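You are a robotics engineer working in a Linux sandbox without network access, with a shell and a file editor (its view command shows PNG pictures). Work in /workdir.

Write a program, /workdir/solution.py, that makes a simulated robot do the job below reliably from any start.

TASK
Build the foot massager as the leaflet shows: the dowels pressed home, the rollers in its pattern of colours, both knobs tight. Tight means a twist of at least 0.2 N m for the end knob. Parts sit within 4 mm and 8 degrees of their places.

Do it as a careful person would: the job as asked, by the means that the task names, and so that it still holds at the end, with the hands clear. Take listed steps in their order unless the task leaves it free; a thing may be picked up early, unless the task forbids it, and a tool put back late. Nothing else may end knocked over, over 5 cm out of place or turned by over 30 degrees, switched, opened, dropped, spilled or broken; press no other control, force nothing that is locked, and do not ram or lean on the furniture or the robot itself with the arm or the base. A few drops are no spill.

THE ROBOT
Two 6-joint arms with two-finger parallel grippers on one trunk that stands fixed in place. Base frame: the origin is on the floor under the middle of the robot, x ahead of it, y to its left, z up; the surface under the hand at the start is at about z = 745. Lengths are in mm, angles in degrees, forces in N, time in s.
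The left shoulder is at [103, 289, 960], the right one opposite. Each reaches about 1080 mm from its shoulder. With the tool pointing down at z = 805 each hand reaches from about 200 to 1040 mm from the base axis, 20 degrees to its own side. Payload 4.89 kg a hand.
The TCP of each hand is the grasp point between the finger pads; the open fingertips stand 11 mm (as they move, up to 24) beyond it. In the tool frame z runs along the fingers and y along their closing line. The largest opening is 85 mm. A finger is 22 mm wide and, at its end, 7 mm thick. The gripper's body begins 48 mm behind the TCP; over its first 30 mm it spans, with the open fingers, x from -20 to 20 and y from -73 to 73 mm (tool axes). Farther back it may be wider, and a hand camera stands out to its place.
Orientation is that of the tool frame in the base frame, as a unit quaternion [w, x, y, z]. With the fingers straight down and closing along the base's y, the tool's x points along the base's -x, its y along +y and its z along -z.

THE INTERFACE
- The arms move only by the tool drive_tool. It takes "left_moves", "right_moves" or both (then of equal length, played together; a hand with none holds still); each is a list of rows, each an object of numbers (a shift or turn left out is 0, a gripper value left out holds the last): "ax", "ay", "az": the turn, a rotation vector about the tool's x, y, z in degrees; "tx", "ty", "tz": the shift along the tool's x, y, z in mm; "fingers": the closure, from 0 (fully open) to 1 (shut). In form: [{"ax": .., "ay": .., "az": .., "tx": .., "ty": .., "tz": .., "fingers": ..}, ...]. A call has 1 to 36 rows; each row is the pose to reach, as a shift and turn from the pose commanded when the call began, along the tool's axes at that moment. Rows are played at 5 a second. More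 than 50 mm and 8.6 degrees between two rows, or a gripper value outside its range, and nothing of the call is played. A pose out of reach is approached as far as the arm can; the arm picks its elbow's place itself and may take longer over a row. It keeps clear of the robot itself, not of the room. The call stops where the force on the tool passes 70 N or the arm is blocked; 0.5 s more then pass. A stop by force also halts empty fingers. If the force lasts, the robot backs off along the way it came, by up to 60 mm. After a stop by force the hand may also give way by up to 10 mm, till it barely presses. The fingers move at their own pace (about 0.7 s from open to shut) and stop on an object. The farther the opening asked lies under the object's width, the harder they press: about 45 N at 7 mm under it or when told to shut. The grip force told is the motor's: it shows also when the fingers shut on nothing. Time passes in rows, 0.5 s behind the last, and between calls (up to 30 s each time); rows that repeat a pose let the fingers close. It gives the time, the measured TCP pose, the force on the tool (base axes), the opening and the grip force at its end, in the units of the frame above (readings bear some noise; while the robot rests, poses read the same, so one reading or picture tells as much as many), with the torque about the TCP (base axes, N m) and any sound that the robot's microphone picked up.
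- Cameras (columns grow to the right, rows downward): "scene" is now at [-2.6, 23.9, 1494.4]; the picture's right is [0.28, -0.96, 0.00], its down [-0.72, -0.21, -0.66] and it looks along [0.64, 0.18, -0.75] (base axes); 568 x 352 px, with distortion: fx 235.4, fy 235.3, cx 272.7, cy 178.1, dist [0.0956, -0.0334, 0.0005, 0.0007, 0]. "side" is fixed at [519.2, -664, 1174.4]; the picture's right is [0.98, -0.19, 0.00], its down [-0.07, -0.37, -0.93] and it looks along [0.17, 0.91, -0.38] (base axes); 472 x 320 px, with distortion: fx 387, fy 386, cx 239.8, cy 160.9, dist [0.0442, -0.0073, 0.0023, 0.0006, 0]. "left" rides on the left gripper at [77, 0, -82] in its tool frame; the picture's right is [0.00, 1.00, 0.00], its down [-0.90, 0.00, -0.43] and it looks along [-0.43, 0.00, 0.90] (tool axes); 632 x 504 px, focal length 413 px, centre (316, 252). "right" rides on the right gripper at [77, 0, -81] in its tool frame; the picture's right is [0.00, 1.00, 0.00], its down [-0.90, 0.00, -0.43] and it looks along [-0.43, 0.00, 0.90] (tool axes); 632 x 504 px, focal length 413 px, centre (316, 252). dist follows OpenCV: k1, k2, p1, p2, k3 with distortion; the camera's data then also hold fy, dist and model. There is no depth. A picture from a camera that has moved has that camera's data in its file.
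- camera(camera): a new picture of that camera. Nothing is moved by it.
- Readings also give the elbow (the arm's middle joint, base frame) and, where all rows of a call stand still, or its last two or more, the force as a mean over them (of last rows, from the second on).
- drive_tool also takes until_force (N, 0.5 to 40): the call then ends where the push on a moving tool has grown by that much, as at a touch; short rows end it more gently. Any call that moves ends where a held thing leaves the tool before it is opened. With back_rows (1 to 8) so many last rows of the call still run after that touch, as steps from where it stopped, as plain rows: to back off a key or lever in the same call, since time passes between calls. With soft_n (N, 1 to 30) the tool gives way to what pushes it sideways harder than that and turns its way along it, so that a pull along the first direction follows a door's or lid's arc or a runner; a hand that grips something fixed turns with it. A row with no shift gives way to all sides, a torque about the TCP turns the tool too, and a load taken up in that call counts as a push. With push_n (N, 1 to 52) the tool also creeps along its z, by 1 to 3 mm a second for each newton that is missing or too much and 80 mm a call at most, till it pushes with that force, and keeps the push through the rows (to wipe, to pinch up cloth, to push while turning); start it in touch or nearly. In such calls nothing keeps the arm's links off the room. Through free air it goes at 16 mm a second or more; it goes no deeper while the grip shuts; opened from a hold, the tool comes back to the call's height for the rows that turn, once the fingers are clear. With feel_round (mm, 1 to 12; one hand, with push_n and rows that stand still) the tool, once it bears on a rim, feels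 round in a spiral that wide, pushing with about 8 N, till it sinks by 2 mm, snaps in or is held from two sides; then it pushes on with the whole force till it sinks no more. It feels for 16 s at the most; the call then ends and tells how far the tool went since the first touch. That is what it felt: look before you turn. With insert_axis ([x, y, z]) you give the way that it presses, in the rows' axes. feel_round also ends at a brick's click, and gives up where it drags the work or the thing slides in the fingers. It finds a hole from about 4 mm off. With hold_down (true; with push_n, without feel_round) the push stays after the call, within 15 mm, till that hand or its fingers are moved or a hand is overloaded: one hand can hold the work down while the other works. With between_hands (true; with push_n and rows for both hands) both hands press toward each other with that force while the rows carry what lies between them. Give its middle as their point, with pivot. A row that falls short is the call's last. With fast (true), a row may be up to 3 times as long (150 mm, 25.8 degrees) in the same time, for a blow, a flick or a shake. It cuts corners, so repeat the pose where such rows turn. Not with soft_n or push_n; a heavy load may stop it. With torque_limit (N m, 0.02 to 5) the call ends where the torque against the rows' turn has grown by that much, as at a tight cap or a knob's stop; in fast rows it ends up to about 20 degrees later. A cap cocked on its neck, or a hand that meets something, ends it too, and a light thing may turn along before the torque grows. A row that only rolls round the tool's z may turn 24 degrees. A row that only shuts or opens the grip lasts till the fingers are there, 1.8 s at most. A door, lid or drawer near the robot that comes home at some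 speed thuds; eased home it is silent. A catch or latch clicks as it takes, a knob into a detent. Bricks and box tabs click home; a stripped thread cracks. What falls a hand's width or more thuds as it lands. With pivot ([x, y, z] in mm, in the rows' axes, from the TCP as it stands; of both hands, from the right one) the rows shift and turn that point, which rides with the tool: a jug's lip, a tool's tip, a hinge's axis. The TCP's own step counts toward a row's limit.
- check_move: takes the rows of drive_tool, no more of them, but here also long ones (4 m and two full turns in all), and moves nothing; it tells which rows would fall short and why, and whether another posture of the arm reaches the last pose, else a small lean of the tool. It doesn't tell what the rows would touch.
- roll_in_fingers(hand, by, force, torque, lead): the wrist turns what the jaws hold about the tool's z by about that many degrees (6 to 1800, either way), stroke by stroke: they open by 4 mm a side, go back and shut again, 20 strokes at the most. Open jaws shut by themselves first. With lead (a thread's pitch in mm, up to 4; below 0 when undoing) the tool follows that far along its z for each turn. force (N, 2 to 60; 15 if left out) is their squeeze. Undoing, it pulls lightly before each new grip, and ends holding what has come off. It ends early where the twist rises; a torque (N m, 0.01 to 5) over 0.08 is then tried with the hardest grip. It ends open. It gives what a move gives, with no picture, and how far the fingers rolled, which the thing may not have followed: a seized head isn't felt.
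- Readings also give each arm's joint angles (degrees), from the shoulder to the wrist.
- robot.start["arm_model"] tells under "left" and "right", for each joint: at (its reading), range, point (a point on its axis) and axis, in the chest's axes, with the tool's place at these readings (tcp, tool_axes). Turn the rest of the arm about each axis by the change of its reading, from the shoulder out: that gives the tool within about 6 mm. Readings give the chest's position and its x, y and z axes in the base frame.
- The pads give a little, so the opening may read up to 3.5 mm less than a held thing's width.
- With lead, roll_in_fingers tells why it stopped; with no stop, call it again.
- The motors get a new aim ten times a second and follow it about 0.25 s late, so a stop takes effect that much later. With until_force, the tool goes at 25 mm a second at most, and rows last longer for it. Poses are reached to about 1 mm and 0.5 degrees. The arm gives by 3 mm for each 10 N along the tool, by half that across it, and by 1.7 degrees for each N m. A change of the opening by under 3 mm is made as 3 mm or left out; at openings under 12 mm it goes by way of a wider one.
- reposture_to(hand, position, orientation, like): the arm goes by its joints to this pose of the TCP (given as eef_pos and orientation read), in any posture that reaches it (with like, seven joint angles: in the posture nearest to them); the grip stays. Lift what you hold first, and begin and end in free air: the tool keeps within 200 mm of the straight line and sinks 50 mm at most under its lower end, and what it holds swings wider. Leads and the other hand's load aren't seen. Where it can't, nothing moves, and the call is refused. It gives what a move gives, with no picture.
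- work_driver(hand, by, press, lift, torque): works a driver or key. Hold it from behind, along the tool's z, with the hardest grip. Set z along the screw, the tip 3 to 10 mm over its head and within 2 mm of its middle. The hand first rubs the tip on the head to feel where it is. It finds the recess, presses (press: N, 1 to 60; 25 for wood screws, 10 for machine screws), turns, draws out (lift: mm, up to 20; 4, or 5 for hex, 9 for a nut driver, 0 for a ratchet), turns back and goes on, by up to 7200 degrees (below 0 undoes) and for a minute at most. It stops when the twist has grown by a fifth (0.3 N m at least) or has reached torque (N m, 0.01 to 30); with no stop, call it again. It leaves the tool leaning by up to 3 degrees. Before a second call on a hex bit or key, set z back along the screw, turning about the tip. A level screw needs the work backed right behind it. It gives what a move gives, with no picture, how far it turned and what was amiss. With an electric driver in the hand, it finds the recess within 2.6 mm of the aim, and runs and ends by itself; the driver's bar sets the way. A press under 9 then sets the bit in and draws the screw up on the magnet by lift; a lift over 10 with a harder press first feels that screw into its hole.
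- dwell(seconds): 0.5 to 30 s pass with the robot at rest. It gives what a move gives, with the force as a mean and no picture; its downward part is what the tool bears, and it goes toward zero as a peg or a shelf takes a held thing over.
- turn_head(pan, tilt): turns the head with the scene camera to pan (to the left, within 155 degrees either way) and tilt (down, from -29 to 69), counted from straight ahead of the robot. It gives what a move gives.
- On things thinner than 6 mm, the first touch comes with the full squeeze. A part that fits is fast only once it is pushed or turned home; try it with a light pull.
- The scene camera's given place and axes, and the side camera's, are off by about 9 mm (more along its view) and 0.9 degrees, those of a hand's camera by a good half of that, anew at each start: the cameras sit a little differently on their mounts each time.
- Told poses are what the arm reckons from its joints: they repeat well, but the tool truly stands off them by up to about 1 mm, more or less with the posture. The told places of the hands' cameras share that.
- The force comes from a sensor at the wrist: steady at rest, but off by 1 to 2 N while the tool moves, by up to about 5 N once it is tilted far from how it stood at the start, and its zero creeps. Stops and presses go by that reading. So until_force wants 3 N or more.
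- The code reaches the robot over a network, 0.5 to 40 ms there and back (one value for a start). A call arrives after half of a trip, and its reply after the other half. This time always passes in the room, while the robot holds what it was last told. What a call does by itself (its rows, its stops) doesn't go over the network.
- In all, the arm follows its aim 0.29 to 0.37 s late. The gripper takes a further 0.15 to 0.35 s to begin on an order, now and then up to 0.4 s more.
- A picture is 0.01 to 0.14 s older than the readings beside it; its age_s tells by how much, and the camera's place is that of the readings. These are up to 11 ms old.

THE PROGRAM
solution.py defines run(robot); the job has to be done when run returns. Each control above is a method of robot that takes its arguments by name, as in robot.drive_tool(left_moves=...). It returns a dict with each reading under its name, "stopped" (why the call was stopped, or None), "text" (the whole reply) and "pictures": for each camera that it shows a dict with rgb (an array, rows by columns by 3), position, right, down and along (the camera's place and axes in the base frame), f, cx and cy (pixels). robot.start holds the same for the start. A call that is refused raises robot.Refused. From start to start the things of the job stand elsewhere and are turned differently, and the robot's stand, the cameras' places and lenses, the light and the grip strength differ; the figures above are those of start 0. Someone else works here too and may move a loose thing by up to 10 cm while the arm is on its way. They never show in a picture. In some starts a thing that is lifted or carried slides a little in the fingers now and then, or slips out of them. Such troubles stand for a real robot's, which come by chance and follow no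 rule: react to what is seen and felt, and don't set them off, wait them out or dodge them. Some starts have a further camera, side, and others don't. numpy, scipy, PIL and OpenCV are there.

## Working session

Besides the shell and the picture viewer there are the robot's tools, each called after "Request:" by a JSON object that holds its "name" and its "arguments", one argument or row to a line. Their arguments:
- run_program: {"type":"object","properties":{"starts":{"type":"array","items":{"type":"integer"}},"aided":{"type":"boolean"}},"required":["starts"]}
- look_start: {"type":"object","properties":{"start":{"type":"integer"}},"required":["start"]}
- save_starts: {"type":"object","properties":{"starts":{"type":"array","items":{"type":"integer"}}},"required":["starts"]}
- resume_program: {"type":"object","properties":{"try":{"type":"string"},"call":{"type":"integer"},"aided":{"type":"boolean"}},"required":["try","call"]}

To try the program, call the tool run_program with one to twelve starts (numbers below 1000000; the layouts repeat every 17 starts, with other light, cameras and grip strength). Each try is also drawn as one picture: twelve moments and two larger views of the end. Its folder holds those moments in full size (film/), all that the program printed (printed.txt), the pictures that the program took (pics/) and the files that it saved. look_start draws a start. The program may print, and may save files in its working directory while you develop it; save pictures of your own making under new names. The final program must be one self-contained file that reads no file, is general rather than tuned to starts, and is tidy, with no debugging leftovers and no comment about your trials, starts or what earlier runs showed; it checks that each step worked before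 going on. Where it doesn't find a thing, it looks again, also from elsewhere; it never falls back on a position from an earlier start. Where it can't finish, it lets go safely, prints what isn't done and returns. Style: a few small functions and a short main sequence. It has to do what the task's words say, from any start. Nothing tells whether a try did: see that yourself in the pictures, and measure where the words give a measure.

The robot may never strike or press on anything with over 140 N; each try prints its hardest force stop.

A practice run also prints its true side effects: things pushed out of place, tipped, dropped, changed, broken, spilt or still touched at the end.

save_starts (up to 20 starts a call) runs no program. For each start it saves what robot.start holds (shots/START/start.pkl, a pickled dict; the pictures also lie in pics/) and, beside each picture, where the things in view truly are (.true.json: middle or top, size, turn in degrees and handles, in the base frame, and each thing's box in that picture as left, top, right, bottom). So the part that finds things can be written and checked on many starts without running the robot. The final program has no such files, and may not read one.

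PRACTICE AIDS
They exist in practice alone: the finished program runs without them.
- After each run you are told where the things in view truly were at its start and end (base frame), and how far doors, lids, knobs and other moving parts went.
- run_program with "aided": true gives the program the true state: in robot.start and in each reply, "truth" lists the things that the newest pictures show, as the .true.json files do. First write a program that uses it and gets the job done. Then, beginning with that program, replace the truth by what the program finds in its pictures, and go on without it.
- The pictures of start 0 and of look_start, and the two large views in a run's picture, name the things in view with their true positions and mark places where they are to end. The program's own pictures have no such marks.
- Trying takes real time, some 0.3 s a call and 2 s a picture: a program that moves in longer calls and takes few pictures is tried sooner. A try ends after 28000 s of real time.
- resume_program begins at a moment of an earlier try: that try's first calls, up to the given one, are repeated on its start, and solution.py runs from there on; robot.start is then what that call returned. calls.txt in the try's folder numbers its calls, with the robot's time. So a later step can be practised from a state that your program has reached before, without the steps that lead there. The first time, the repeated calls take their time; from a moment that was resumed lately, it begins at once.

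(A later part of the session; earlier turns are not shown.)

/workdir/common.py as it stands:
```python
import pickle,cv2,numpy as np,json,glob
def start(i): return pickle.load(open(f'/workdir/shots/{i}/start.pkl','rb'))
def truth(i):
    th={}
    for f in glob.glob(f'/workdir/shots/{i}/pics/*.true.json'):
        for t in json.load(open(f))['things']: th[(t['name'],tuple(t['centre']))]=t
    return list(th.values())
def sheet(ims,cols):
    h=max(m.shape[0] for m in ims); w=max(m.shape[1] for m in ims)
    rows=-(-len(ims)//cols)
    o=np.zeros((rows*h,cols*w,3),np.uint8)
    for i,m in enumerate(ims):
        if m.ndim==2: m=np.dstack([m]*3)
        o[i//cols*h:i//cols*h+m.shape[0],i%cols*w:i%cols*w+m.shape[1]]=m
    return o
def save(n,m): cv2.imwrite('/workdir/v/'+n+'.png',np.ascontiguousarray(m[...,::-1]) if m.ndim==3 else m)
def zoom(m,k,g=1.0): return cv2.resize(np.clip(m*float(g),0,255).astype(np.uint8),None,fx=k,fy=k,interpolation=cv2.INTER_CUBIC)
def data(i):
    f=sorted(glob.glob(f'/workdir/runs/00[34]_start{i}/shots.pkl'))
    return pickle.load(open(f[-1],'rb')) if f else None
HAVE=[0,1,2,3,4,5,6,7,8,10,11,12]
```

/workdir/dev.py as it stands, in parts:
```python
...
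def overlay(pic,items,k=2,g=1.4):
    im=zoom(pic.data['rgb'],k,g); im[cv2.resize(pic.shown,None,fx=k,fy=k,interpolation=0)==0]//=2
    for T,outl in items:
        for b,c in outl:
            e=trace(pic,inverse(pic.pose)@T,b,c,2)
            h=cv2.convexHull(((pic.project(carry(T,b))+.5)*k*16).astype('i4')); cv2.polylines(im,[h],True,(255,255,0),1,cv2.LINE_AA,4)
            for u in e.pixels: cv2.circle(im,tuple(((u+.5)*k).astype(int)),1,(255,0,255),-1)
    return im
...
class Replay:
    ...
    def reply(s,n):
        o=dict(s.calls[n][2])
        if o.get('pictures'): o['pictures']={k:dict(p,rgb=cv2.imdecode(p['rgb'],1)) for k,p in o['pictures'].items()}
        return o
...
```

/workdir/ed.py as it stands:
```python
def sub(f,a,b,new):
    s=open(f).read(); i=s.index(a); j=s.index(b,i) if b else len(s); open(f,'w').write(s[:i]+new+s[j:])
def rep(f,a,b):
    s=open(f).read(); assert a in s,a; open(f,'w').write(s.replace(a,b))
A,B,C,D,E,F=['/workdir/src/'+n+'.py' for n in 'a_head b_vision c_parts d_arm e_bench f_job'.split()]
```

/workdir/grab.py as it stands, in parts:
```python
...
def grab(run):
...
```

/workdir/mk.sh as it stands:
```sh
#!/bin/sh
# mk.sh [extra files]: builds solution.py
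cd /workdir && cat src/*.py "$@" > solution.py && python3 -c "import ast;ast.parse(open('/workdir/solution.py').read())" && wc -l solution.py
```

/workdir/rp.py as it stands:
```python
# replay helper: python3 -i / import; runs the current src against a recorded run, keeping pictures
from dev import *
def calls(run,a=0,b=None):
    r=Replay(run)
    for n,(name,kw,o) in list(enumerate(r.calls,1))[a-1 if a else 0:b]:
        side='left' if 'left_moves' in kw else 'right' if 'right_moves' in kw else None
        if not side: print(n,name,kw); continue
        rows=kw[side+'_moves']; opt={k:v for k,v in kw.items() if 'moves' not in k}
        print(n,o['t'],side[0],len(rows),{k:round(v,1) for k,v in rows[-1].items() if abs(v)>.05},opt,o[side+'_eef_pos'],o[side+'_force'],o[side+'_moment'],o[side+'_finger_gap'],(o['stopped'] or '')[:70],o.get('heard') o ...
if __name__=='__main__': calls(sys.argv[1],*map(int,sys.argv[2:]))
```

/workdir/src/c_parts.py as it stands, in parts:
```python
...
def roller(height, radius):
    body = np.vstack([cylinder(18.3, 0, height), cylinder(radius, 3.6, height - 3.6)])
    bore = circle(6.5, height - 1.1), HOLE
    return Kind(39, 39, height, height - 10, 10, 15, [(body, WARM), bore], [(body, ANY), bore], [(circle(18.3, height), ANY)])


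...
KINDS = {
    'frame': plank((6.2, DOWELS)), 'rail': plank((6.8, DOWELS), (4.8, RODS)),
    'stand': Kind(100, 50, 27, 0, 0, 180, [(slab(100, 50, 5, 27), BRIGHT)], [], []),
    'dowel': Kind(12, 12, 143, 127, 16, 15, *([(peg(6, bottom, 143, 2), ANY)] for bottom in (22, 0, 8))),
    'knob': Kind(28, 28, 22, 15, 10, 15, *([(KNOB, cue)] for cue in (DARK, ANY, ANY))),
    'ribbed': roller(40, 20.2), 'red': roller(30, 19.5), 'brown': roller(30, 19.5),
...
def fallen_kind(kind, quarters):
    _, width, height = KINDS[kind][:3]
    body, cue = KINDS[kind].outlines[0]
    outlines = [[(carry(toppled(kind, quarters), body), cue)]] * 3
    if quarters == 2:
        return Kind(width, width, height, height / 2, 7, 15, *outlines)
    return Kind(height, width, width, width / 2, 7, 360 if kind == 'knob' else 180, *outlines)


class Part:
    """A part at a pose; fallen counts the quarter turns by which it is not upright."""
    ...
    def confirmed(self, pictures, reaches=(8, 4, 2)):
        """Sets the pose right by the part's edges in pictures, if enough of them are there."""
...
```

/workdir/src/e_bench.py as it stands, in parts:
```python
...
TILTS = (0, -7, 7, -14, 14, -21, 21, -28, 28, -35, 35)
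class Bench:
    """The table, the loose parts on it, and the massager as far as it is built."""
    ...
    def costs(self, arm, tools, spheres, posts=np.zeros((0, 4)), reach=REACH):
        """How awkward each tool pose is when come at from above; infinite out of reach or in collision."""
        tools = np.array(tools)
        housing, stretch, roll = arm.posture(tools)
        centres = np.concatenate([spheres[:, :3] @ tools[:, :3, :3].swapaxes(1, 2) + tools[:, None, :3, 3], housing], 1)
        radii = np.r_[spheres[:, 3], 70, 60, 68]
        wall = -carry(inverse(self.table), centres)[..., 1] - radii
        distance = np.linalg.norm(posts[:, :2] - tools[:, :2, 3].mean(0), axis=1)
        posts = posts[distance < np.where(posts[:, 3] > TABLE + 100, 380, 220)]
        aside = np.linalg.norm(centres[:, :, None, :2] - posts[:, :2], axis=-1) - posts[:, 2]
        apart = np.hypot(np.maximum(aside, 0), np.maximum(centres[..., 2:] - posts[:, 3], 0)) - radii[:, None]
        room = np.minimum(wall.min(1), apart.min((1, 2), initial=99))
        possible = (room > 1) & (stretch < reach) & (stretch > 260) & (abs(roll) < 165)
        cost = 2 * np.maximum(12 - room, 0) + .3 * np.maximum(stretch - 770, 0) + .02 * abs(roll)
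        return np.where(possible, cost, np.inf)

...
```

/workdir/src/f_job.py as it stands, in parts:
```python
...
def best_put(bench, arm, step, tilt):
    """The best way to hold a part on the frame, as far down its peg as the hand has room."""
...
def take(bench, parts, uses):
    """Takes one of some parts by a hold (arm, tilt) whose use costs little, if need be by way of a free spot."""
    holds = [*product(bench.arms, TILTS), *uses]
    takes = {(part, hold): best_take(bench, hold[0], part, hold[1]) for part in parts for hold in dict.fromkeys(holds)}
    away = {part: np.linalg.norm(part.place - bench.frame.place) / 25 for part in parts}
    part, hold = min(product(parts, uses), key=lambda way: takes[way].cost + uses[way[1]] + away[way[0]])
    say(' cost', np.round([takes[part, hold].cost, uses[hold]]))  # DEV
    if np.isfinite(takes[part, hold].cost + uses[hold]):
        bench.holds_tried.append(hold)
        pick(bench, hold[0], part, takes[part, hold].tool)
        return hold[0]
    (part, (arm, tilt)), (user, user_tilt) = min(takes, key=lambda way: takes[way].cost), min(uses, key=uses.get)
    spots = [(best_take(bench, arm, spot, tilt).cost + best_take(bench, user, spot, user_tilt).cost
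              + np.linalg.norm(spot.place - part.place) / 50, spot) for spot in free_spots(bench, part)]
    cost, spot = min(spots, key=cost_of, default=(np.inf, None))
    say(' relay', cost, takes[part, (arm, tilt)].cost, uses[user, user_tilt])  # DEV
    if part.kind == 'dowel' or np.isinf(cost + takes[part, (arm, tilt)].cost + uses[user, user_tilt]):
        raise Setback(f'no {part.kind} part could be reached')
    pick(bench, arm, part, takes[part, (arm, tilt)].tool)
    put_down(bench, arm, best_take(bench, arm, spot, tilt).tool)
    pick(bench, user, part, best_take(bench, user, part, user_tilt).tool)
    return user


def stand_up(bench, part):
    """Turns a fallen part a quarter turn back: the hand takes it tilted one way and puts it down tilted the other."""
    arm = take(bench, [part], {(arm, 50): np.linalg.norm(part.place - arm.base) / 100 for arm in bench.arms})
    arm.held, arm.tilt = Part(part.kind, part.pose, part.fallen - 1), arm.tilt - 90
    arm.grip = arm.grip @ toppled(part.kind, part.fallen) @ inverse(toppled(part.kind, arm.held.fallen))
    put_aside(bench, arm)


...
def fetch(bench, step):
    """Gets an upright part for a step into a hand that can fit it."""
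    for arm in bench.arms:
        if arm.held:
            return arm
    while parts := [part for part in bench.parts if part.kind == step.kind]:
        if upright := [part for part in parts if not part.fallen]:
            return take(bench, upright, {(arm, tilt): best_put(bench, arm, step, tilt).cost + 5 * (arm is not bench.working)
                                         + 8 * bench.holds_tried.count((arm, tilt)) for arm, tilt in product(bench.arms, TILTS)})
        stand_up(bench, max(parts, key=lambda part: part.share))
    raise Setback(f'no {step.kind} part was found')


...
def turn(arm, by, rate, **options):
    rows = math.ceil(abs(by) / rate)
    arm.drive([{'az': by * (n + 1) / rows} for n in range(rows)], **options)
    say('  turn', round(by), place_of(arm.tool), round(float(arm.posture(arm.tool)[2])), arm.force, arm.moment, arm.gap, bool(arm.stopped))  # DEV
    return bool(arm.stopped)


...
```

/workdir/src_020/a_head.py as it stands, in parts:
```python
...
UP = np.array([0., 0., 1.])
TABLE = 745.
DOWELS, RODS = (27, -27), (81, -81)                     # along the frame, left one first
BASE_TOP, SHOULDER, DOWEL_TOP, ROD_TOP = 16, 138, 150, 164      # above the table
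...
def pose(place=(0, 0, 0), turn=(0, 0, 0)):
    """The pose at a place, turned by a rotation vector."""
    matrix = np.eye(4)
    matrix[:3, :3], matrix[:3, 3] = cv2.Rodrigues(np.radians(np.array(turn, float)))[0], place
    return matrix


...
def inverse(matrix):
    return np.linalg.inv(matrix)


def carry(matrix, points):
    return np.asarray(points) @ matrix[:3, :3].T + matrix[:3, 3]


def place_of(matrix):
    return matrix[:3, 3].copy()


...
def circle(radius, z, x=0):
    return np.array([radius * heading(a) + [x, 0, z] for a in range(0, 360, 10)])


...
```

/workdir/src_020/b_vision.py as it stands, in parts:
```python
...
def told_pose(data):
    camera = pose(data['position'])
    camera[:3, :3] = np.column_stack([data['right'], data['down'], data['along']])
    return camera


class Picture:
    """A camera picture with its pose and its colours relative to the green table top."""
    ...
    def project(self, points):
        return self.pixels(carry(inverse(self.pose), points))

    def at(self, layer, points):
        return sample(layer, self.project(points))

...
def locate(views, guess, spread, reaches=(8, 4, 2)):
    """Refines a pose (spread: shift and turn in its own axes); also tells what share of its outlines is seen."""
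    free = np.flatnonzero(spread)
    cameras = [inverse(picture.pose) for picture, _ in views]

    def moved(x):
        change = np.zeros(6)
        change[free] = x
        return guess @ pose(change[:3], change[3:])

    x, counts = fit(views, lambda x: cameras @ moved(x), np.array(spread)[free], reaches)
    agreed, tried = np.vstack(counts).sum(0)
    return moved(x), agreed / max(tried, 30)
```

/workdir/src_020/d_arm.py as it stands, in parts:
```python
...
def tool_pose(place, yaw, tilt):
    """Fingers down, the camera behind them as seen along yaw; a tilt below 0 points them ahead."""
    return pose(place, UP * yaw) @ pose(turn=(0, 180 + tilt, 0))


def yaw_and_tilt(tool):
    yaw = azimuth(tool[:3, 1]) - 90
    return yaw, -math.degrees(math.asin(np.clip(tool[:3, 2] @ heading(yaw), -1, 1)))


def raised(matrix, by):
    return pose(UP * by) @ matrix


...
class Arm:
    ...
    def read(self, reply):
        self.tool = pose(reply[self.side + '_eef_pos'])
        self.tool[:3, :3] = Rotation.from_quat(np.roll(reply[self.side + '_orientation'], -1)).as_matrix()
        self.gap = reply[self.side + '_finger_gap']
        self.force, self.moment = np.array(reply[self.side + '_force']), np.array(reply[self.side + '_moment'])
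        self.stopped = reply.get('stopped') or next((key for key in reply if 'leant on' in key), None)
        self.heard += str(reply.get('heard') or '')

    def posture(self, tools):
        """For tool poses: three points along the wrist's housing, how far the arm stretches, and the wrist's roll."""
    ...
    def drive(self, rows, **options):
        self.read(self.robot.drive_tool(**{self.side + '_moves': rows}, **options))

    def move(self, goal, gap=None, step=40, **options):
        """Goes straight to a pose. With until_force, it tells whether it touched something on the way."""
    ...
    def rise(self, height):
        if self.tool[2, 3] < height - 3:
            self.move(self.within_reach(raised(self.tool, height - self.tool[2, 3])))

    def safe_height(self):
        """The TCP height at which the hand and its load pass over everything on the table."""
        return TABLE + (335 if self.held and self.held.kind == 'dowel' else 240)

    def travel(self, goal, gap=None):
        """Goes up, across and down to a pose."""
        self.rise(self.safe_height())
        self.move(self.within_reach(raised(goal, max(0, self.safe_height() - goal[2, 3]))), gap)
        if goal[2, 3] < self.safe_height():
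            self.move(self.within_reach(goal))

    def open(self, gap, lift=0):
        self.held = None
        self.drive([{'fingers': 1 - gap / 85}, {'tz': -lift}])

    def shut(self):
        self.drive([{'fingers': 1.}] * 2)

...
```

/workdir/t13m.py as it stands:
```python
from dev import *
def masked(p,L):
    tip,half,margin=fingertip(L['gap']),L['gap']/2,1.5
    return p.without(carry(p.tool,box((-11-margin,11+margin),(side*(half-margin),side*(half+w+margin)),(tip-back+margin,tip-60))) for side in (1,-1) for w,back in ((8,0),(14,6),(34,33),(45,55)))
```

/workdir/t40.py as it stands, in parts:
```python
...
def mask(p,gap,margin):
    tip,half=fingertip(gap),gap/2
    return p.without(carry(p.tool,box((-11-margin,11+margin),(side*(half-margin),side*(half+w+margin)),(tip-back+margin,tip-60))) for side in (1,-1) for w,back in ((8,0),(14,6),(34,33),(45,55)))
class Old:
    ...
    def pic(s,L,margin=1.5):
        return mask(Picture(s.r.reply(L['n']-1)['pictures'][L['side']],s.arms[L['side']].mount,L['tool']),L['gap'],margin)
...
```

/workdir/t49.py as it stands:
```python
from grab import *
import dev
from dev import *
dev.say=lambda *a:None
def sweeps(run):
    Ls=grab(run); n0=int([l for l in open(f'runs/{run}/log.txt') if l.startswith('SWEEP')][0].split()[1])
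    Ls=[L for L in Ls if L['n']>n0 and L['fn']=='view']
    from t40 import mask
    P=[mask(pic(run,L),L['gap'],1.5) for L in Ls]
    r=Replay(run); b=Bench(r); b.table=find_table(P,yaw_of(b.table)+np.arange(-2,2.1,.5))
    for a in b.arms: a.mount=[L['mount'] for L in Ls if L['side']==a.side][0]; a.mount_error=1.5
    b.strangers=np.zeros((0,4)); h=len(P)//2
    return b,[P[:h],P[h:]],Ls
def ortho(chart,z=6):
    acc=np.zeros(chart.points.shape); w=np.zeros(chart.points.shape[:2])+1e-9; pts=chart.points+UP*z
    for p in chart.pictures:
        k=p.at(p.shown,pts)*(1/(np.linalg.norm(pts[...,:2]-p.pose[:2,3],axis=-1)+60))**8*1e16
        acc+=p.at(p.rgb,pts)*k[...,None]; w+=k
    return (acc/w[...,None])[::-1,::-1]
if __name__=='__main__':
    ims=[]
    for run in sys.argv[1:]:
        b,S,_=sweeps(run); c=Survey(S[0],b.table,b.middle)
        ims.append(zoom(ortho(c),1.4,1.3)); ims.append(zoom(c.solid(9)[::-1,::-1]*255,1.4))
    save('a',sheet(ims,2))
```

```bash
cd /workdir && for s in 1 2 3 9; do echo "== $s"; sed -n '/DROP/,$p' runs/023_start$s/log.txt | grep -vE "planks" | sed 's/np.float64//g; s/array//g' | awk '/SWEEP/{f=1} f||/DROP|SETBACK/' | cut -c1-190; done
```

```text
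== 1
DROP ribbed [ 394.53 -430.38  745.  ] thud, thud
DROP red [ 552.27 -499.45  745.  ] 
DROP knob [ 669.42 -124.05  745.  ] thud
SWEEP 58
FOUND 18 []
SWEEP 85
FOUND 18 []
== 2
DROP ribbed [637.92  13.6  745.  ] 
DROP red [707.76   3.29 745.  ] 
DROP knob [686.31 266.43 745.  ] 
SWEEP 62
FOUND 20 [('red', 1, (0.8), ([699.,  16.]), 138), ('ribbed', 1, (0.67), ([609.,   3.]), 13), ('knob', 1, (0.78), ([665., 321.]), -86)]
STAND red 87
 cost [31.  8.]
 pick red [699.27  15.66 745.  ] right [-42.  50.]
  seen 0.82 [-1.3   0.32  0.  ] red
  gap 37.6 [ 0.   0.5  0.3 -0.1 -0.1 -0.3]
  down red [702.8  19.8 743.9   0.4  -0.   44.8] [2.1 2.3 0.6]
STAND ribbed 99
 cost [31.  7.]
 pick ribbed [608.84   3.41 745.  ] left [-167.   50.]
  seen 0.62 [0.21 1.09 0.  ] wood
  gap 38.4 [ 0.2  0.9 -0.2  0.2  0.1 -0.1]
  down ribbed [655.3 -33.2 744.1   0.1  -0.3 -29.9] [-1.3  1.   1.6]
STAND knob 112
 cost [31.  6.]
 pick knob [664.62 321.19 745.  ] left [-86.  50.]
  seen 0.67 [-0.64  1.57  0.  ] black
  gap 28.4 [-0.9 -0.   0.  -0.2  0.2  0.1]
  down knob [653.5 268.5 745.4   0.    0.3  -0.1] [ 0.4 -0.4  1.1]
SWEEP 124
FOUND 20 []
== 3
DROP ribbed [687.48 314.86 745.  ] 
DROP red [626.77 -37.41 745.  ] 
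DROP knob [615.21 323.65 745.  ] thud, thud
SWEEP 62
FOUND 19 [('red', 1, (0.92), ([611., -41.]), 1), ('ribbed', 1, (0.56), ([663., 314.]), 176)]
STAND red 87
 cost [31.  7.]
 pick red [611.35 -41.09 745.  ] right [-179.   50.]
  seen 0.67 [0.41 1.74 0.  ] red
  gap 38.1 [-0.  -0.5  0.2 -0.2 -0.1 -0.2]
  down red [654.    8.1 744.7   0.    0.2  29.8] [ 0.  -0.6 -0.2]
STAND ribbed 99
 cost [31. 10.]
 pick ribbed [663.42 313.59 745.  ] right [-184.   50.]
  seen 0.46 [0. 0. 0.] wood
SETBACK 102 a ribbed part was no longer in its place
SWEEP 104
FOUND 18 []
== 9
DROP ribbed [512.54  55.42 745.  ] 
DROP red [462.41 181.75 745.  ] 
DROP knob [791.98  35.02 745.  ] 
SWEEP 60
FOUND 20 [('red', 1, (0.89), ([447., 185.]), -15), ('ribbed', 1, (0.69), ([502.,  32.]), 79)]
STAND red 85
 cost [29.  8.]
 pick red [447.3  185.43 745.  ] right [-195.   50.]
SETBACK 90 the right arm did not get where it should: None
STAND ribbed 92
 cost [27.  6.]
 pick ribbed [502.07  32.25 745.  ] left [-101.   50.]
  seen 0.68 [0.42 0.27 0.  ] wood
  gap 38.5 [-1.  -0.8 -0.5 -0.2  0.3  0.1]
  down ribbed [504.4  65.5 744.   -0.2  -0.  -29.8] [-0.3  1.2 -1.8]
SWEEP 105
FOUND 20 [('red', 1, (0.85), ([447., 185.]), -13)]
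```

```bash
cd /workdir && python3 rp.py 023_start9 86 91 | cut -c1-220; python3 - <<'E'
from dev import *
r=Replay('023_start9'); o=r.calls[89][2]; print({k:v for k,v in o.items() if 'right' in k or k=='text'})
E
cat > t54.py <<'E'
from t49 import *
from t40 import mask
ims=[]
for run in ('023_start3','023_start2','023_start9'):
    Ls=grab(run)
    for L in Ls:
        if L['fn']=='pick' and L['part'][0]=='ribbed' and L['n']>80:
            p=mask(pic(run,L),L['gap'],1.5); q=Part('ribbed',L['part'][1],1); q.confirmed([p],(16,8,4,2)); print(run,q.share)
            im=overlay(p,[(q.pose,q.outlines)],3,1.2); u=(p.project(np.array([q.place+UP*20]))[0]*3).astype(int); ims.append(im[u[1]-200:u[1]+200,u[0]-200:u[0]+200])
save('a',sheet(ims,3))
E
python3 t54.py
```

```text
86 171.8 r 21 {'tx': 116.8, 'ty': 473.1, 'tz': 96.2, 'ax': 60.3, 'ay': 21.6, 'az': -129.0} {} [435.3, 187.5, 983.6] [1.0, 0.2, -0.1] [-0.02, 0.11, -0.01] 55.2  
87 173.1 r 4 {'tx': -91.0, 'ty': -0.4, 'tz': 76.8, 'ax': -0.2, 'ay': 0.1, 'az': -0.2} {} [435.5, 187.6, 886.9] [1.1, 0.0, 0.4] [0.0, 0.16, 0.0] 55.2  
88 174.0 r 2 {'tx': -17.2, 'ty': -1.0, 'tz': 14.4, 'ax': 0.2, 'ay': -0.3, 'az': 0.1} {} [435.5, 187.5, 887.2] [1.2, 0.0, 0.3] [-0.01, 0.16, -0.02] 55.2  
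89 174.9 r 2 {'tx': -17.4, 'ty': -1.1, 'tz': 14.6, 'ax': 0.2, 'ay': -0.2, 'az': 0.1} {} [435.5, 187.5, 887.2] [1.0, -0.3, 0.1] [0.02, 0.12, 0.03] 55.2  
90 175.8 r 2 {'tx': -17.4, 'ty': -1.1, 'tz': 14.5, 'ax': 0.2, 'ay': -0.3, 'az': 0.1} {} [435.5, 187.5, 887.2] [1.3, 0.1, 0.1] [-0.02, 0.15, -0.02] 55.2  
91 177.2 r 2 {} {} [435.5, 187.5, 887.2] [1.2, -0.1, 0.0] [-0.01, 0.13, 0.01] 67.2  
{'text': "t: 175.8\nleft_eef_pos: [295.5, 464.8, 1419.3]\nleft_orientation: [0.002, -0.088, 0.996, -0.002]\nleft_force: [-0.4, -0.3, 0.2]\nleft_moment: [0.04, -0.09, -0.01]\nleft_finger_gap: 85.2\nleft_grasp_force: 0.0\nleft_joint angles: [-45.1, -20.7, 0.0, 59.9, 39.2, 89.7, -35.0]\nleft_elbow: [-40.9, 308.9, 1358.2]\nright_eef_pos: [435.5, 187.5, 887.2]\nright_orientation: [0.056, 0.898, -0.115, 0.421]\nright_force: [1.3, 0.1, 0.1]\nright_moment: [-0.02, 0.15, -0.02]\nright_finger_gap: 55.2\nright_grasp_force: 0.1\nright_joint angles: [62.1, 41.6, 0.0, 90.3, 147.3, 138.5, -110.3]\nright_elbow: [186.1, -167.0, 1277.9]\nright hand out of reach, approached as far as the arm can: row 1 (row 1: the arm would meet the other arm; short by 23.0 mm and 0.0 degrees)\nright joints allow a turn about the tool's z of: [280.0, -60.0]\nchest position: [-0.0, -0.0, 960.0]\nchest axes: [[1.0, 0.0, 0.0], [0.0, 1.0, 0.0], [0.0, 0.0, 1.0]]\nhead pan, tilt: [14.3, 50.0]", 'right_eef_pos': [435.5, 187.5, 887.2], 'right_orientation': [0.056, 0.898, -0.115, 0.421], 'right_force': [1.3, 0.1, 0.1], 'right_moment': [-0.02, 0.15, -0.02], 'right_finger_gap': 55.2, 'right_grasp_force': 0.1, 'right_joint angles': [62.1, 41.6, 0.0, 90.3, 147.3, 138.5, -110.3], 'right_elbow': [186.1, -167.0, 1277.9], 'right hand out of reach, approached as far as the arm can': 'row 1 (row 1: the arm would meet the other arm; short by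 23.0 mm and 0.0 degrees)', "right joints allow a turn about the tool's z of": [280.0, -60.0]}
023_start3 0.46153846153846156
023_start2 0.625
023_start9 0.6811594202898551
```

View /workdir/v/a.png

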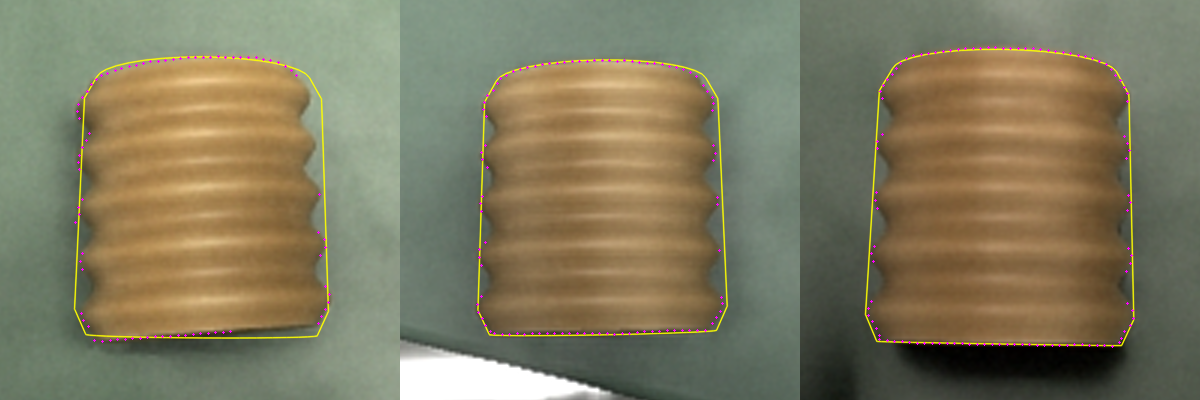

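```bash
cd /workdir && cat > t55.py <<'E'
from t49 import *
from t40 import mask
r=Replay('023_start9'); b=Bench(r); a=b.arms[1]; a.read(r.calls[89][2]); h=a.posture(a.tool)[0]; print(h, np.linalg.norm(h-b.arms[0].base,axis=1), b.arms[0].base)
# nearest that the housing came to the other shoulder in whole runs
for run in ['020_start6','020_start8','020_start13','020_start14','020_start15','019_start5','019_start7','019_start10','019_start11','018_start26','018_start29','016_start1']:
    r=Replay(run); b=Bench(r); m=[]
    for name,kw,o in r.calls:
        if name=='drive_tool':
            for i,a in enumerate(b.arms): a.read(o); m.append(np.linalg.norm(a.posture(a.tool)[0]-b.arms[1-i].base,axis=1).min())
    print(run,round(min(m)),[k for _,_,o in r.calls for k in o if 'out of reach' in k or 'leant' in k][:3])
for rad in (20.2,19.6,19.0):
  KINDS['ribbed']=roller(40,rad); out=[]
  for run in ('023_start3','023_start2','023_start9'):
    Ls=grab(run)
    for L in Ls:
        if L['fn']=='pick' and L['part'][0]=='ribbed' and L['n']>80:
            p=mask(pic(run,L),L['gap'],1.5); q=Part('ribbed',L['part'][1],1); q.confirmed([p],(16,8,4,2)); out.append(('close',round(q.share,2)))
            V=[K for K in Ls if K['fn']=='view' and K['n']>55]
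            for g in (V[:12],V[12:])[:2 if run=='023_start3' else 1]:
                P=[mask(pic(run,K),K['gap'],1.5) for K in g]; P=[p for p in P if p.at(p.shown,q.place+circle(10,39)).mean()>.7]
                w=Part('ribbed',q.pose,1); w.confirmed(P,(8,4,2,2)); u=Part('ribbed',q.pose); u.confirmed(P); out.append((round(w.share,2),round(u.share,2)))
  print(rad,out)
E
python3 t55.py 2>&1 | sed 's/np.float64//g'
```

```text
[[ 328.84   87.25 1015.69]
 [ 269.65  118.63 1015.69]
 [ 210.45  150.   1015.69]] [431.39 371.32 314.06] [ 60. 420. 960.]
020_start6 590 []
020_start8 632 []
020_start13 560 []
020_start14 522 []
020_start15 574 []
019_start5 593 []
019_start7 606 ['right hand out of reach, approached as far as the arm can', 'right hand out of reach, approached as far as the arm can', 'right hand out of reach, approached as far as the arm can']
019_start10 602 ['right hand out of reach, approached as far as the arm can', 'right hand out of reach, approached as far as the arm can', 'right hand out of reach, approached as far as the arm can']
019_start11 575 []
018_start26 459 []
018_start29 591 ['the left forearm leant on something, up to 15 N', 'the left forearm leant on something, up to 11 N']
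016_start1 609 []
20.2 [('close', (0.46)), ((0.57), (0.36)), ((0.51), (0.34)), ('close', (0.62)), ((0.68), (0.37)), ('close', (0.68)), ((0.67), (0.34))]
19.6 [('close', (0.6)), ((0.62), (0.33)), ((0.61), (0.34)), ('close', (0.75)), ((0.81), (0.35)), ('close', (0.79)), ((0.8), (0.31))]
19.0 [('close', (0.54)), ((0.68), (0.33)), ((0.66), (0.34)), ('close', (0.72)), ((0.87), (0.29)), ('close', (0.71)), ((0.82), (0.3))]
```

```bash
cd /workdir && cat > e4.py <<'E'
from ed import *
rep(C,"""    body, cue = KINDS[kind].outlines[0]
""","""    body, cue = (KINDS[kind] if kind == 'knob' else roller(height, width / 2)).outlines[0]
""")
rep(E,"""        possible = (room > 1) & (stretch < reach) & (stretch > 260) & (abs(roll) < 165)
""","""        from_other_arm = np.linalg.norm(housing - arm.base * (1, -1, 1), axis=-1).min(1)
        possible = (room > 1) & (stretch < reach) & (stretch > 260) & (abs(roll) < 165) & (from_other_arm > 380)
""")
rep(F,"""    holds = [*product(bench.arms, TILTS), *uses]
""","""    uses = {hold: cost + 5 * (hold[0] is not bench.working) + 8 * bench.holds_tried.count(hold) for hold, cost in uses.items()}
    holds = [*product(bench.arms, TILTS), *uses]
""")
rep(F,"""{(arm, tilt): best_put(bench, arm, step, tilt).cost + 5 * (arm is not bench.working)
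                                         + 8 * bench.holds_tried.count((arm, tilt)) for arm, tilt in product(bench.arms, TILTS)})""",
"""{(arm, tilt): best_put(bench, arm, step, tilt).cost for arm, tilt in product(bench.arms, TILTS)})""")
rep(F,"{(arm, 50): np.linalg.norm(part.place - arm.base) / 100 for arm in bench.arms}","{(arm, 50): 0 for arm in bench.arms}")
E
python3 e4.py; python3 - <<'E'
from dev import *
for i in range(17):
    s=start(i); print(i,[np.add(s['arm_model'][k]['point'][0],s['chest position']).round() for k in ('left','right')],s['chest position'],np.round(s['chest axes'],2).tolist()[0])
E
```

```text
0 [array([ 60., 420., 960.]), array([  60., -420.,  960.])] [0.1, 0.1, 960.0] [1.0, 0.0, 0.0]
1 [array([ 60., 420., 960.]), array([  60., -420.,  960.])] [0.0, 0.0, 959.9] [1.0, 0.0, 0.0]
2 [array([ 60., 420., 960.]), array([  60., -420.,  960.])] [-0.1, 0.0, 960.1] [1.0, 0.0, 0.0]
3 [array([ 60., 420., 960.]), array([  60., -420.,  960.])] [0.1, -0.1, 959.8] [1.0, 0.0, 0.0]
4 [array([ 60., 420., 960.]), array([  60., -420.,  960.])] [-0.0, 0.1, 960.1] [1.0, 0.0, 0.0]
5 [array([ 60., 420., 960.]), array([  60., -420.,  960.])] [-0.1, -0.2, 960.0] [1.0, 0.0, 0.0]
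6 [array([ 60., 420., 960.]), array([  60., -420.,  960.])] [-0.1, 0.0, 960.2] [1.0, 0.0, 0.0]
7 [array([ 60., 420., 960.]), array([  60., -420.,  960.])] [-0.0, 0.1, 959.9] [1.0, 0.0, 0.0]
8 [array([ 60., 420., 960.]), array([  60., -420.,  960.])] [0.0, 0.1, 960.0] [1.0, 0.0, 0.0]
9 [array([ 60., 420., 960.]), array([  60., -420.,  960.])] [-0.0, -0.0, 960.0] [1.0, 0.0, 0.0]
10 [array([ 60., 420., 960.]), array([  60., -420.,  960.])] [0.1, 0.0, 959.9] [1.0, 0.0, 0.0]
11 [array([ 60., 420., 960.]), array([  60., -420.,  960.])] [0.1, -0.1, 960.0] [1.0, 0.0, 0.0]
12 [array([ 60., 420., 960.]), array([  60., -420.,  960.])] [0.0, -0.0, 960.1] [1.0, 0.0, 0.0]
13 [array([ 60., 420., 960.]), array([  60., -420.,  960.])] [-0.0, 0.0, 960.1] [1.0, 0.0, 0.0]
14 [array([ 60., 420., 960.]), array([  60., -420.,  960.])] [-0.0, -0.0, 960.0] [1.0, 0.0, 0.0]
15 [array([ 60., 420., 960.]), array([  60., -420.,  960.])] [-0.2, -0.1, 959.9] [1.0, 0.0, 0.0]
16 [array([ 60., 420., 960.]), array([  60., -420.,  960.])] [0.1, 0.1, 960.1] [1.0, 0.0, 0.0]
```

```bash
cd /workdir && grep -E "  turn (25|320) .*True" runs/020_start*/log.txt | cut -c1-150 | grep "turn 25"; tail -3 runs/020_start14/calls.txt | cut -c1-150; cat > exp11.py <<'E'


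def run(robot):
    class B: pass
    start = dict(robot.start)
    if 'arm_model' not in start: start['arm_model'] = {s: {'point': [[60, y, 0]]} for s, y in (('left', 420), ('right', -420))}
    start['pictures'] = {s: robot.camera(camera=s)['pictures'][s] for s in ('left', 'right')}
    robot.start = start
    arm = Arm(robot, 'left')
    frame = pose((682.4, 103.7, TABLE), UP * 86)
    for x in RODS:
        tool = tool_pose(carry(frame, (x, 0, SHOULDER + 16 + 15 + 13)), -20, 0)
        arm.travel(raised(tool, 30), 40); arm.move(tool, until_force=5); arm.shut()
        arm.drive([{}] * 6, push_n=14); zero = arm.moment[2]; got = []
        for n in range(14):
            arm.drive([{'az': -1}, {'az': -2}, {'az': -2}], push_n=14); got.append(round(arm.moment[2] - zero, 2))
        print(x, arm.gap, *got)
        arm.open(42, lift=5); arm.rise(arm.safe_height())
E
./mk.sh exp11.py devlog.py
```

```text
runs/020_start13/log.txt:  turn 25 [711.9 257.2 926.8] 11 [0.9 0.  0.3] [ 0.04  0.08 -0.27] 28.4 True
runs/020_start13/log.txt:  turn 25 [711.8  95.9 926.8] 5 [ 0.8 -0.6  0.4] [ 0.12 -0.03  0.  ] 28.8 True
runs/020_start14/log.txt:  turn 25 [686.4 185.  925.7] 4 [-0.7  1.   1.5] [ 0.1  -0.01  0.06] 28.8 True
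runs/020_start14/log.txt:  turn 25 [675.7  23.5 926.3] 6 [-1.1  0.5  0.4] [-0.07 -0.11 -0.17] 28.8 True
runs/020_start15/log.txt:  turn 25 [723.  227.4 926.3] 3 [ 1.3 -0.4 -0.9] [ 0.11  0.12 -0.1 ] 28.9 True
runs/020_start15/log.txt:  turn 25 [769.2  70.8 926.3] 7 [ 2.3  0.5 -0.8] [-0.07  0.17 -0.13] 28.9 True
runs/020_start6/log.txt:  turn 25 [781.2 251.8 928.5] 4 [-1.  -1.3 -0.1] [ 0.63 -0.01 -0.08] 28.8 True
runs/020_start6/log.txt:  turn 25 [813.4  93.3 927.3] 5 [-0.4  0.3 -0.3] [-0.04  0.01 -0.18] 28.8 True
runs/020_start8/log.txt:  turn 25 [729.7 197.8 926.6] 5 [-1.3 -1.   1.2] [ 0.32 -0.1  -0.18] 28.8 True
runs/020_start8/log.txt:  turn 25 [729.9  35.4 927.5] 5 [ 1.4 -0.7  1.4] [ 0.06 -0.02 -0.2 ] 28.4 True
542 1023.4 s camera
543 1028.2 s drive_tool
544 1029.3 s drive_tool
1221 solution.py
```

Request:
{"name": "resume_program", "arguments": {
  "try": "runs/020_start14",
  "call": 544,
  "aided": true
}}

```text
start 14: the program ran to its end; ended at 1092 s after 44 calls; force stops 0; side effects: none; picture: runs/024_start14/film.png
truly, at the start (base frame, mm): massager frame middle [683.0, 104.0, 827.0], turned -94.0 degrees; ribbed roller middle [576.0, 18.0, 765.0], turned -176.0 degrees; ribbed roller middle [884.0, 258.0, 765.0], turned 7.0 degrees; ribbed roller middle [728.0, -199.0, 765.0], turned -98.0 degrees; brown studded roller middle [580.0, 391.0, 760.0], turned 166.0 degrees; red studded roller middle [597.0, 291.0, 760.0], turned 90.0 degrees; brown studded roller middle [535.0, -153.0, 760.0], turned 70.0 degrees; red studded roller middle [718.0, -137.0, 760.0], turned 95.0 degrees; red studded roller middle [733.0, 378.0, 760.0], turned 165.0 degrees; brown studded roller middle [604.0, -105.0, 760.0], turned -82.0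 degrees; red studded roller middle [632.0, -190.0, 760.0], turned -176.0 degrees; brown studded roller middle [679.0, 444.0, 760.0], turned -125.0 degrees; ribbed roller middle [501.0, 135.0, 765.0], turned -114.0 degrees; ribbed roller middle [683.0, -74.0, 765.0], turned -9.0 degrees; ribbed roller middle [572.0, 97.0, 765.0], turned -49.0 degrees; side rail middle [799.0, 111.0, 753.0], turned 86.0 degrees
truly, at the end (base frame, mm): massager frame middle [682.0, 103.0, 827.0], turned -94.0 degrees; ribbed roller middle [677.0, 23.0, 781.0], turned 157.0 degrees; ribbed roller middle [688.0, 184.0, 861.0], turned -56.0 degrees; ribbed roller middle [677.0, 22.0, 861.0], turned -43.0 degrees; brown studded roller middle [684.0, 130.0, 836.0], turned 103.0 degrees; red studded roller middle [680.0, 77.0, 776.0], turned 38.0 degrees; brown studded roller middle [680.0, 76.0, 806.0], turned 63.0 degrees; red studded roller middle [684.0, 130.0, 806.0], turned 116.0 degrees; red studded roller middle [681.0, 77.0, 836.0], turned 85.0 degrees; brown studded roller middle [684.0, 130.0, 776.0], turned -64.0 degrees; red studded roller middle [684.0, 130.0, 866.0], turned 179.0 degrees; brown studded roller middle [681.0, 77.0, 866.0], turned 97.0 degrees; ribbed roller middle [677.0, 23.0, 821.0], turned -171.0 degrees; ribbed roller middle [688.0, 184.0, 821.0], turned -36.0 degrees; ribbed roller middle [688.0, 184.0, 781.0], turned -102.0 degrees; side rail middle [682.0, 103.0, 891.0], turned 86.0 degrees
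81 28.8 -0.33 -0.32 -0.27 -0.25 -0.23 -0.06 -0.05 -0.15 -0.12 -0.11 -0.08 -0.09 -0.1 -0.1
-81 28.8 -0.29 -0.24 -0.19 -0.17 -0.08 -0.18 -0.14 -0.07 -0.04 -0.06 -0.07 -0.08 -0.05 -0.06
```

```bash
cd /workdir && grep -E "  turn " runs/020_start14/log.txt | grep -v "turn -" | cut -c1-110 | head -24; python3 rp.py 024_start14 7 14 | cut -c1-150;  sed -n 1,40p exp6.py | head -60
```

```text
  turn 166 [686.5 185.  934.5] 160 [-1.1  0.7  5. ] [-0.08  0.06  0.04] 28.8 False
  turn 320 [686.6 185.1 930.9] 160 [-1.9  0.2  9.3] [0.04 0.07 0.03] 28.8 False
  turn 320 [686.1 185.  929.7] 160 [-2.1  1.  10.5] [0.02 0.09 0.05] 28.4 False
  turn 320 [686.2 184.9 929. ] 160 [-2.3  1.4 10.6] [-0.07  0.08  0.02] 28.4 False
  turn 320 [685.9 185.1 928.1] 160 [-1.8 -1.3  9.6] [-0.01  0.25  0.01] 28.8 False
  turn 320 [685.8 184.6 927.4] 160 [-1.8  2.9 10.3] [-0.14  0.14  0.04] 28.8 False
  turn 320 [686.5 185.2 926.8] 160 [-1.5 -2.6  9.5] [0.03 0.12 0.04] 28.4 False
  turn 320 [686.6 186.2 926.3] -82 [-0.3  0.8 -0.3] [-0.03 -0.13 -0.24] 28.8 True
  turn 83 [686.7 186.  931.7] 0 [-0.1  0.3 -0.3] [-0.03 -0.02 -0.01] 39.6 False
  turn 25 [686.4 185.  925.7] 4 [-0.7  1.   1.5] [ 0.1  -0.01  0.06] 28.8 True
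  turn 163 [675.6  23.2 933.9] 160 [1.7 0.6 3.9] [ 0.07 -0.23  0.03] 28.8 False
  turn 320 [675.8  23.4 931.8] 160 [-1.8  0.7  9.9] [-0.04  0.15  0.04] 28.8 False
  turn 320 [675.   23.8 930.6] 160 [-1.2 -2.2  9.9] [0.11 0.09 0.01] 28.4 False
  turn 320 [675.6  23.8 929.3] 160 [-2.5  1.4 11.3] [0.   0.12 0.04] 28.8 False
  turn 320 [675.4  23.5 928.6] 160 [-1.1  1.5  8.6] [-0.05  0.03  0.03] 28.8 False
  turn 320 [675.4  23.5 927.3] 160 [-1.5  2.  10.5] [-0.03  0.05  0.03] 28.4 False
  turn 320 [675.   23.9 925.9] 160 [-3.8 -2.  10.5] [ 0.14 -0.01  0.03] 28.8 False
  turn 320 [675.7  23.8 926.3] -82 [0.9 1.  0.3] [-0.03 -0.02 -0.19] 28.8 True
  turn 83 [675.7  23.6 931.3] 0 [0.  0.2 0. ] [-0.04  0.    0.  ] 39.6 False
  turn 25 [675.7  23.5 926.3] 6 [-1.1  0.5  0.4] [-0.07 -0.11 -0.17] 28.8 True
7 1040.5 l 6 {} {'push_n': 14} [688.7, 184.7, 926.7] [-2.8, 1.2, 14.2] [-0.3, 0.05, 0.06] 28.8  
8 1041.8 l 3 {'az': -2} {'push_n': 14} [688.6, 184.8, 926.6] [-1.0, 1.5, 14.1] [-0.06, -0.12, -0.27] 28.8  
9 1043.1 l 3 {'az': -2} {'push_n': 14} [688.6, 184.8, 926.6] [-0.7, 1.5, 14.2] [0.07, -0.02, -0.26] 28.8  
10 1044.4 l 3 {'az': -2} {'push_n': 14} [688.6, 184.8, 926.6] [-0.7, 1.1, 14.8] [0.2, -0.04, -0.21] 28.8  
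11 1045.7 l 3 {'az': -2} {'push_n': 14} [688.6, 184.8, 926.6] [-0.2, 1.6, 11.9] [0.03, -0.09, -0.19] 28.8  
12 1047.0 l 3 {'az': -2} {'push_n': 14} [688.5, 184.8, 926.5] [0.1, 1.7, 14.1] [-0.08, 0.1, -0.17] 28.8  
13 1048.3 l 3 {'az': -2} {'push_n': 14} [688.6, 184.8, 926.5] [-1.1, 1.8, 14.5] [0.04, -0.03, 0.0] 28.8  
14 1049.6 l 3 {'az': -2} {'push_n': 14} [688.7, 184.8, 926.5] [-1.3, 2.0, 13.0] [-0.19, -0.06, 0.01] 28.8  
def run(robot):
    b=Bench(robot); b.survey()
    from collections import Counter
    say(dict(Counter(p.kind for p in b.parts)), b.frame.place, yaw_of(b.frame.pose), place_of(b.table), min(p.share for p in b.parts if p.kind!='rail'))
    for a in b.arms: b.park(a)
```

```bash
cd /workdir && python3 rp.py 024_start14 28 34 | cut -c1-150; cat > exp11.py <<'E'


def run(robot):
    start = dict(robot.start)
    if 'arm_model' not in start: start['arm_model'] = {s: {'point': [[60, y, 0]]} for s, y in (('left', 420), ('right', -420))}
    start['pictures'] = {s: robot.camera(camera=s)['pictures'][s] for s in ('left', 'right')}
    robot.start = start
    arm = Arm(robot, 'left')
    frame = pose((682.4, 103.7, TABLE), UP * 86)
    for x, push, limit in ((81, 16, .42), (-81, 16, .42)):
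        tool = tool_pose(carry(frame, (x, 0, SHOULDER + 16 + 15 + 13)), -20, 0)
        arm.travel(raised(tool, 30), 40); arm.move(tool, until_force=5); arm.shut()
        arm.drive([{}] * 6, push_n=push); z = arm.moment[2]
        print('tight', z, turn(arm, 25, .8, push_n=push, torque_limit=limit), arm.moment, place_of(arm.tool), round(yaw_and_tilt(arm.tool)[0], 1))
        arm.open(40); arm.shut(); arm.drive([{}] * 6, push_n=push); got = []
        for n in range(4):
            arm.drive([{'az': -1}, {'az': -1}], push_n=push); got.append(round(arm.moment[2], 2))
        print('undo', *got); got = []
        for n in range(14 if x < 0 else 0):
            arm.drive([{'az': 1.5}, {'az': 3}, {'az': 3}], push_n=push); got.append((round(arm.moment[2], 2), round(arm.tool[2, 3], 1)))
        print('on', np.array(got).T, arm.heard)
        arm.open(42, lift=5); arm.rise(arm.safe_height())
E
./mk.sh exp11.py devlog.py
```

```text
28 1070.5 l 6 {} {'push_n': 14} [676.6, 23.0, 927.3] [-1.7, 1.3, 13.3] [0.23, 0.07, 0.03] 28.8  
29 1071.8 l 3 {'az': -2} {'push_n': 14} [676.7, 22.9, 927.2] [-2.2, 1.8, 14.7] [-0.01, 0.1, -0.26] 28.8  
30 1073.1 l 3 {'az': -2} {'push_n': 14} [676.8, 22.9, 927.2] [-2.1, 1.9, 12.0] [-0.14, -0.04, -0.21] 28.8  
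31 1074.4 l 3 {'az': -2} {'push_n': 14} [676.8, 22.9, 927.2] [-1.7, 1.9, 14.6] [-0.02, 0.16, -0.16] 28.8  
32 1075.7 l 3 {'az': -2} {'push_n': 14} [676.9, 22.9, 927.2] [-2.0, 1.8, 14.3] [-0.05, 0.13, -0.14] 28.8  
33 1077.0 l 3 {'az': -2} {'push_n': 14} [677.0, 22.9, 927.2] [-2.6, 1.8, 14.8] [0.0, 0.14, -0.05] 28.8  
34 1078.3 l 3 {'az': -2} {'push_n': 14} [677.0, 22.9, 927.2] [-1.5, 0.8, 13.9] [0.06, 0.01, -0.15] 28.8  
1225 solution.py
```

Request:
{"name": "resume_program", "arguments": {
  "try": "runs/020_start14",
  "call": 544,
  "aided": true
}}

```text
start 14: the program ran to its end; ended at 1099 s after 46 calls; force stops 0; side effects: none; picture: runs/025_start14/film.png
truly, at the start (base frame, mm): massager frame middle [683.0, 104.0, 827.0], turned -94.0 degrees; ribbed roller middle [576.0, 18.0, 765.0], turned -176.0 degrees; ribbed roller middle [884.0, 258.0, 765.0], turned 7.0 degrees; ribbed roller middle [728.0, -199.0, 765.0], turned -98.0 degrees; brown studded roller middle [580.0, 391.0, 760.0], turned 166.0 degrees; red studded roller middle [597.0, 291.0, 760.0], turned 90.0 degrees; brown studded roller middle [535.0, -153.0, 760.0], turned 70.0 degrees; red studded roller middle [718.0, -137.0, 760.0], turned 95.0 degrees; red studded roller middle [733.0, 378.0, 760.0], turned 165.0 degrees; brown studded roller middle [604.0, -105.0, 760.0], turned -82.0 degrees; red studded roller middle [632.0, -190.0, 760.0], turned -176.0 degrees; brown studded roller middle [679.0, 444.0, 760.0], turned -125.0 degrees; ribbed roller middle [501.0, 135.0, 765.0], turned -114.0 degrees; ribbed roller middle [683.0, -74.0, 765.0], turned -9.0 degrees; ribbed roller middle [572.0, 97.0, 765.0], turned -49.0 degrees; side rail middle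 [799.0, 111.0, 753.0], turned 86.0 degrees
truly, at the end (base frame, mm): massager frame middle [686.0, 104.0, 827.0], turned -96.0 degrees; ribbed roller middle [677.0, 23.0, 781.0], turned 154.0 degrees; ribbed roller middle [694.0, 184.0, 861.0], turned -58.0 degrees; ribbed roller middle [677.0, 23.0, 861.0], turned -45.0 degrees; brown studded roller middle [688.0, 130.0, 836.0], turned 100.0 degrees; red studded roller middle [683.0, 77.0, 776.0], turned 36.0 degrees; brown studded roller middle [683.0, 77.0, 806.0], turned 61.0 degrees; red studded roller middle [689.0, 130.0, 806.0], turned 114.0 degrees; red studded roller middle [683.0, 77.0, 836.0], turned 83.0 degrees; brown studded roller middle [688.0, 130.0, 776.0], turned -67.0 degrees; red studded roller middle [689.0, 130.0, 866.0], turned 177.0 degrees; brown studded roller middle [683.0, 77.0, 866.0], turned 95.0 degrees; ribbed roller middle [678.0, 23.0, 821.0], turned -173.0 degrees; ribbed roller middle [694.0, 184.0, 821.0], turned -38.0 degrees; ribbed roller middle [694.0, 184.0, 781.0], turned -104.0 degrees; side rail middle [686.0, 104.0, 891.0], turned 84.0 degrees
tight 0.01 True [-0.16  0.07 -0.36] [688.7 184.7 926.5] -23.0
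undo -0.28 -0.32 -0.33 -0.24
on [] 
tight 0.08 True [ 0.15 -0.04 -0.11] [676.9  22.9 927.2] -24.2
undo -0.28 -0.31 -0.33 -0.4
on [[  0.38   0.39   0.54   0.57   0.58   0.49   0.49   0.49   0.43   0.34   0.29   0.23   0.39   0.49]
 [926.8  926.7  926.5  926.4  926.2  926.   925.6  925.1  924.7  924.5  924.1  923.7  923.4  923.2 ]]
```

```bash
cd /workdir && cat > e5.py <<'E'
from ed import *
rep(F,"""            arm.drive([{}] * 6, push_n=14)
            if tight := turn(arm, 25, 1.2, push_n=14, torque_limit=.33):
""","""            arm.drive([{}] * 6, push_n=16)
            if tight := turn(arm, 28, .8, push_n=16, torque_limit=.38) or arm.moment[2] > .32:
""")
rep(B,"""    free = np.flatnonzero(spread)
""","""    if not views:
        return guess, 0
    free = np.flatnonzero(spread)
""")
E
python3 e5.py; cat > t56.py <<'E'
# colour margins over recorded first surveys
from t49 import *
from t40 import mask
import collections
R=collections.defaultdict(list)
runs=[r.split('/')[1] for r in sorted(glob.glob('runs/019*')+glob.glob('runs/020*')+glob.glob('runs/022*')+glob.glob('runs/023_start1')+glob.glob('runs/018*'))]
for run in runs:
    r=Replay(run); P=[];T={}
    for n in range(min(28,len(r.calls))):
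        if r.calls[n][0]=='camera':
            side=r.calls[n][1]['camera']; o=r.reply(n); d=o['pictures'][side]; a=Arm(r,side); a.read(o); P.append(mask(Picture(d,inverse(a.tool)@told_pose(d),a.tool),85,8))
            for t in o.get('truth') or []: T[tuple(t['centre'])]=t
    if run[:3]!='018':
        Ls=grab(run); P=[mask(pic(run,dict(L,mount=[K['mount'] for K in Ls if K['side']==L['side']][-1])),85,1.5) for L in Ls if L['n']<28]
    row={}
    for t in T.values():
        if 'roller' not in t['name']: continue
        k=t['name'].split()[0]; ring=np.array([*t['centre'][:2],TABLE])+circle(11.7,30)
        V=[p for p in P if p.at(p.shown,ring).mean()>.7]
        if not V: continue
        tones=np.median([[p.at(l,ring) for l in (p.warm,p.cold,p.light)] for p in V],axis=(2,3))
        row.setdefault(k,[]).append([tones[:,0].max(),*np.median(tones,0)])
    f=lambda k,i:'%.2f..%.2f'%(np.min(row[k],0)[i],np.max(row[k],0)[i])
    print(run,'| red max',f('red',0),'cold',f('red',2),'| brown max',f('brown',0),'warm',f('brown',1),'light',f('brown',3),'| wood max',f('ribbed',0),'warm',f('ribbed',1),'cold',f('ribbed',2),'light',f('ribbed',3),flush=True)
E
timeout 570 python3 t56.py 2>&1 | grep -v Setback
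```

```text
Traceback (most recent call last):
  File "/workdir/t56.py", line 11, in <module>
    side=r.calls[n][1]['camera']; o=r.reply(n); d=o['pictures'][side]; a=Arm(r,side); a.read(o); P.append(mask(Picture(d,inverse(a.tool)@told_pose(d),a.tool),85,8))
                                                                                      ~~~~~~^^^
  File "/workdir/src/d_arm.py", line 58, in read
    self.tool = pose(reply[self.side + '_eef_pos'])
                     ~~~~~^^^^^^^^^^^^^^^^^^^^^^^^
KeyError: 'left_eef_pos'
```

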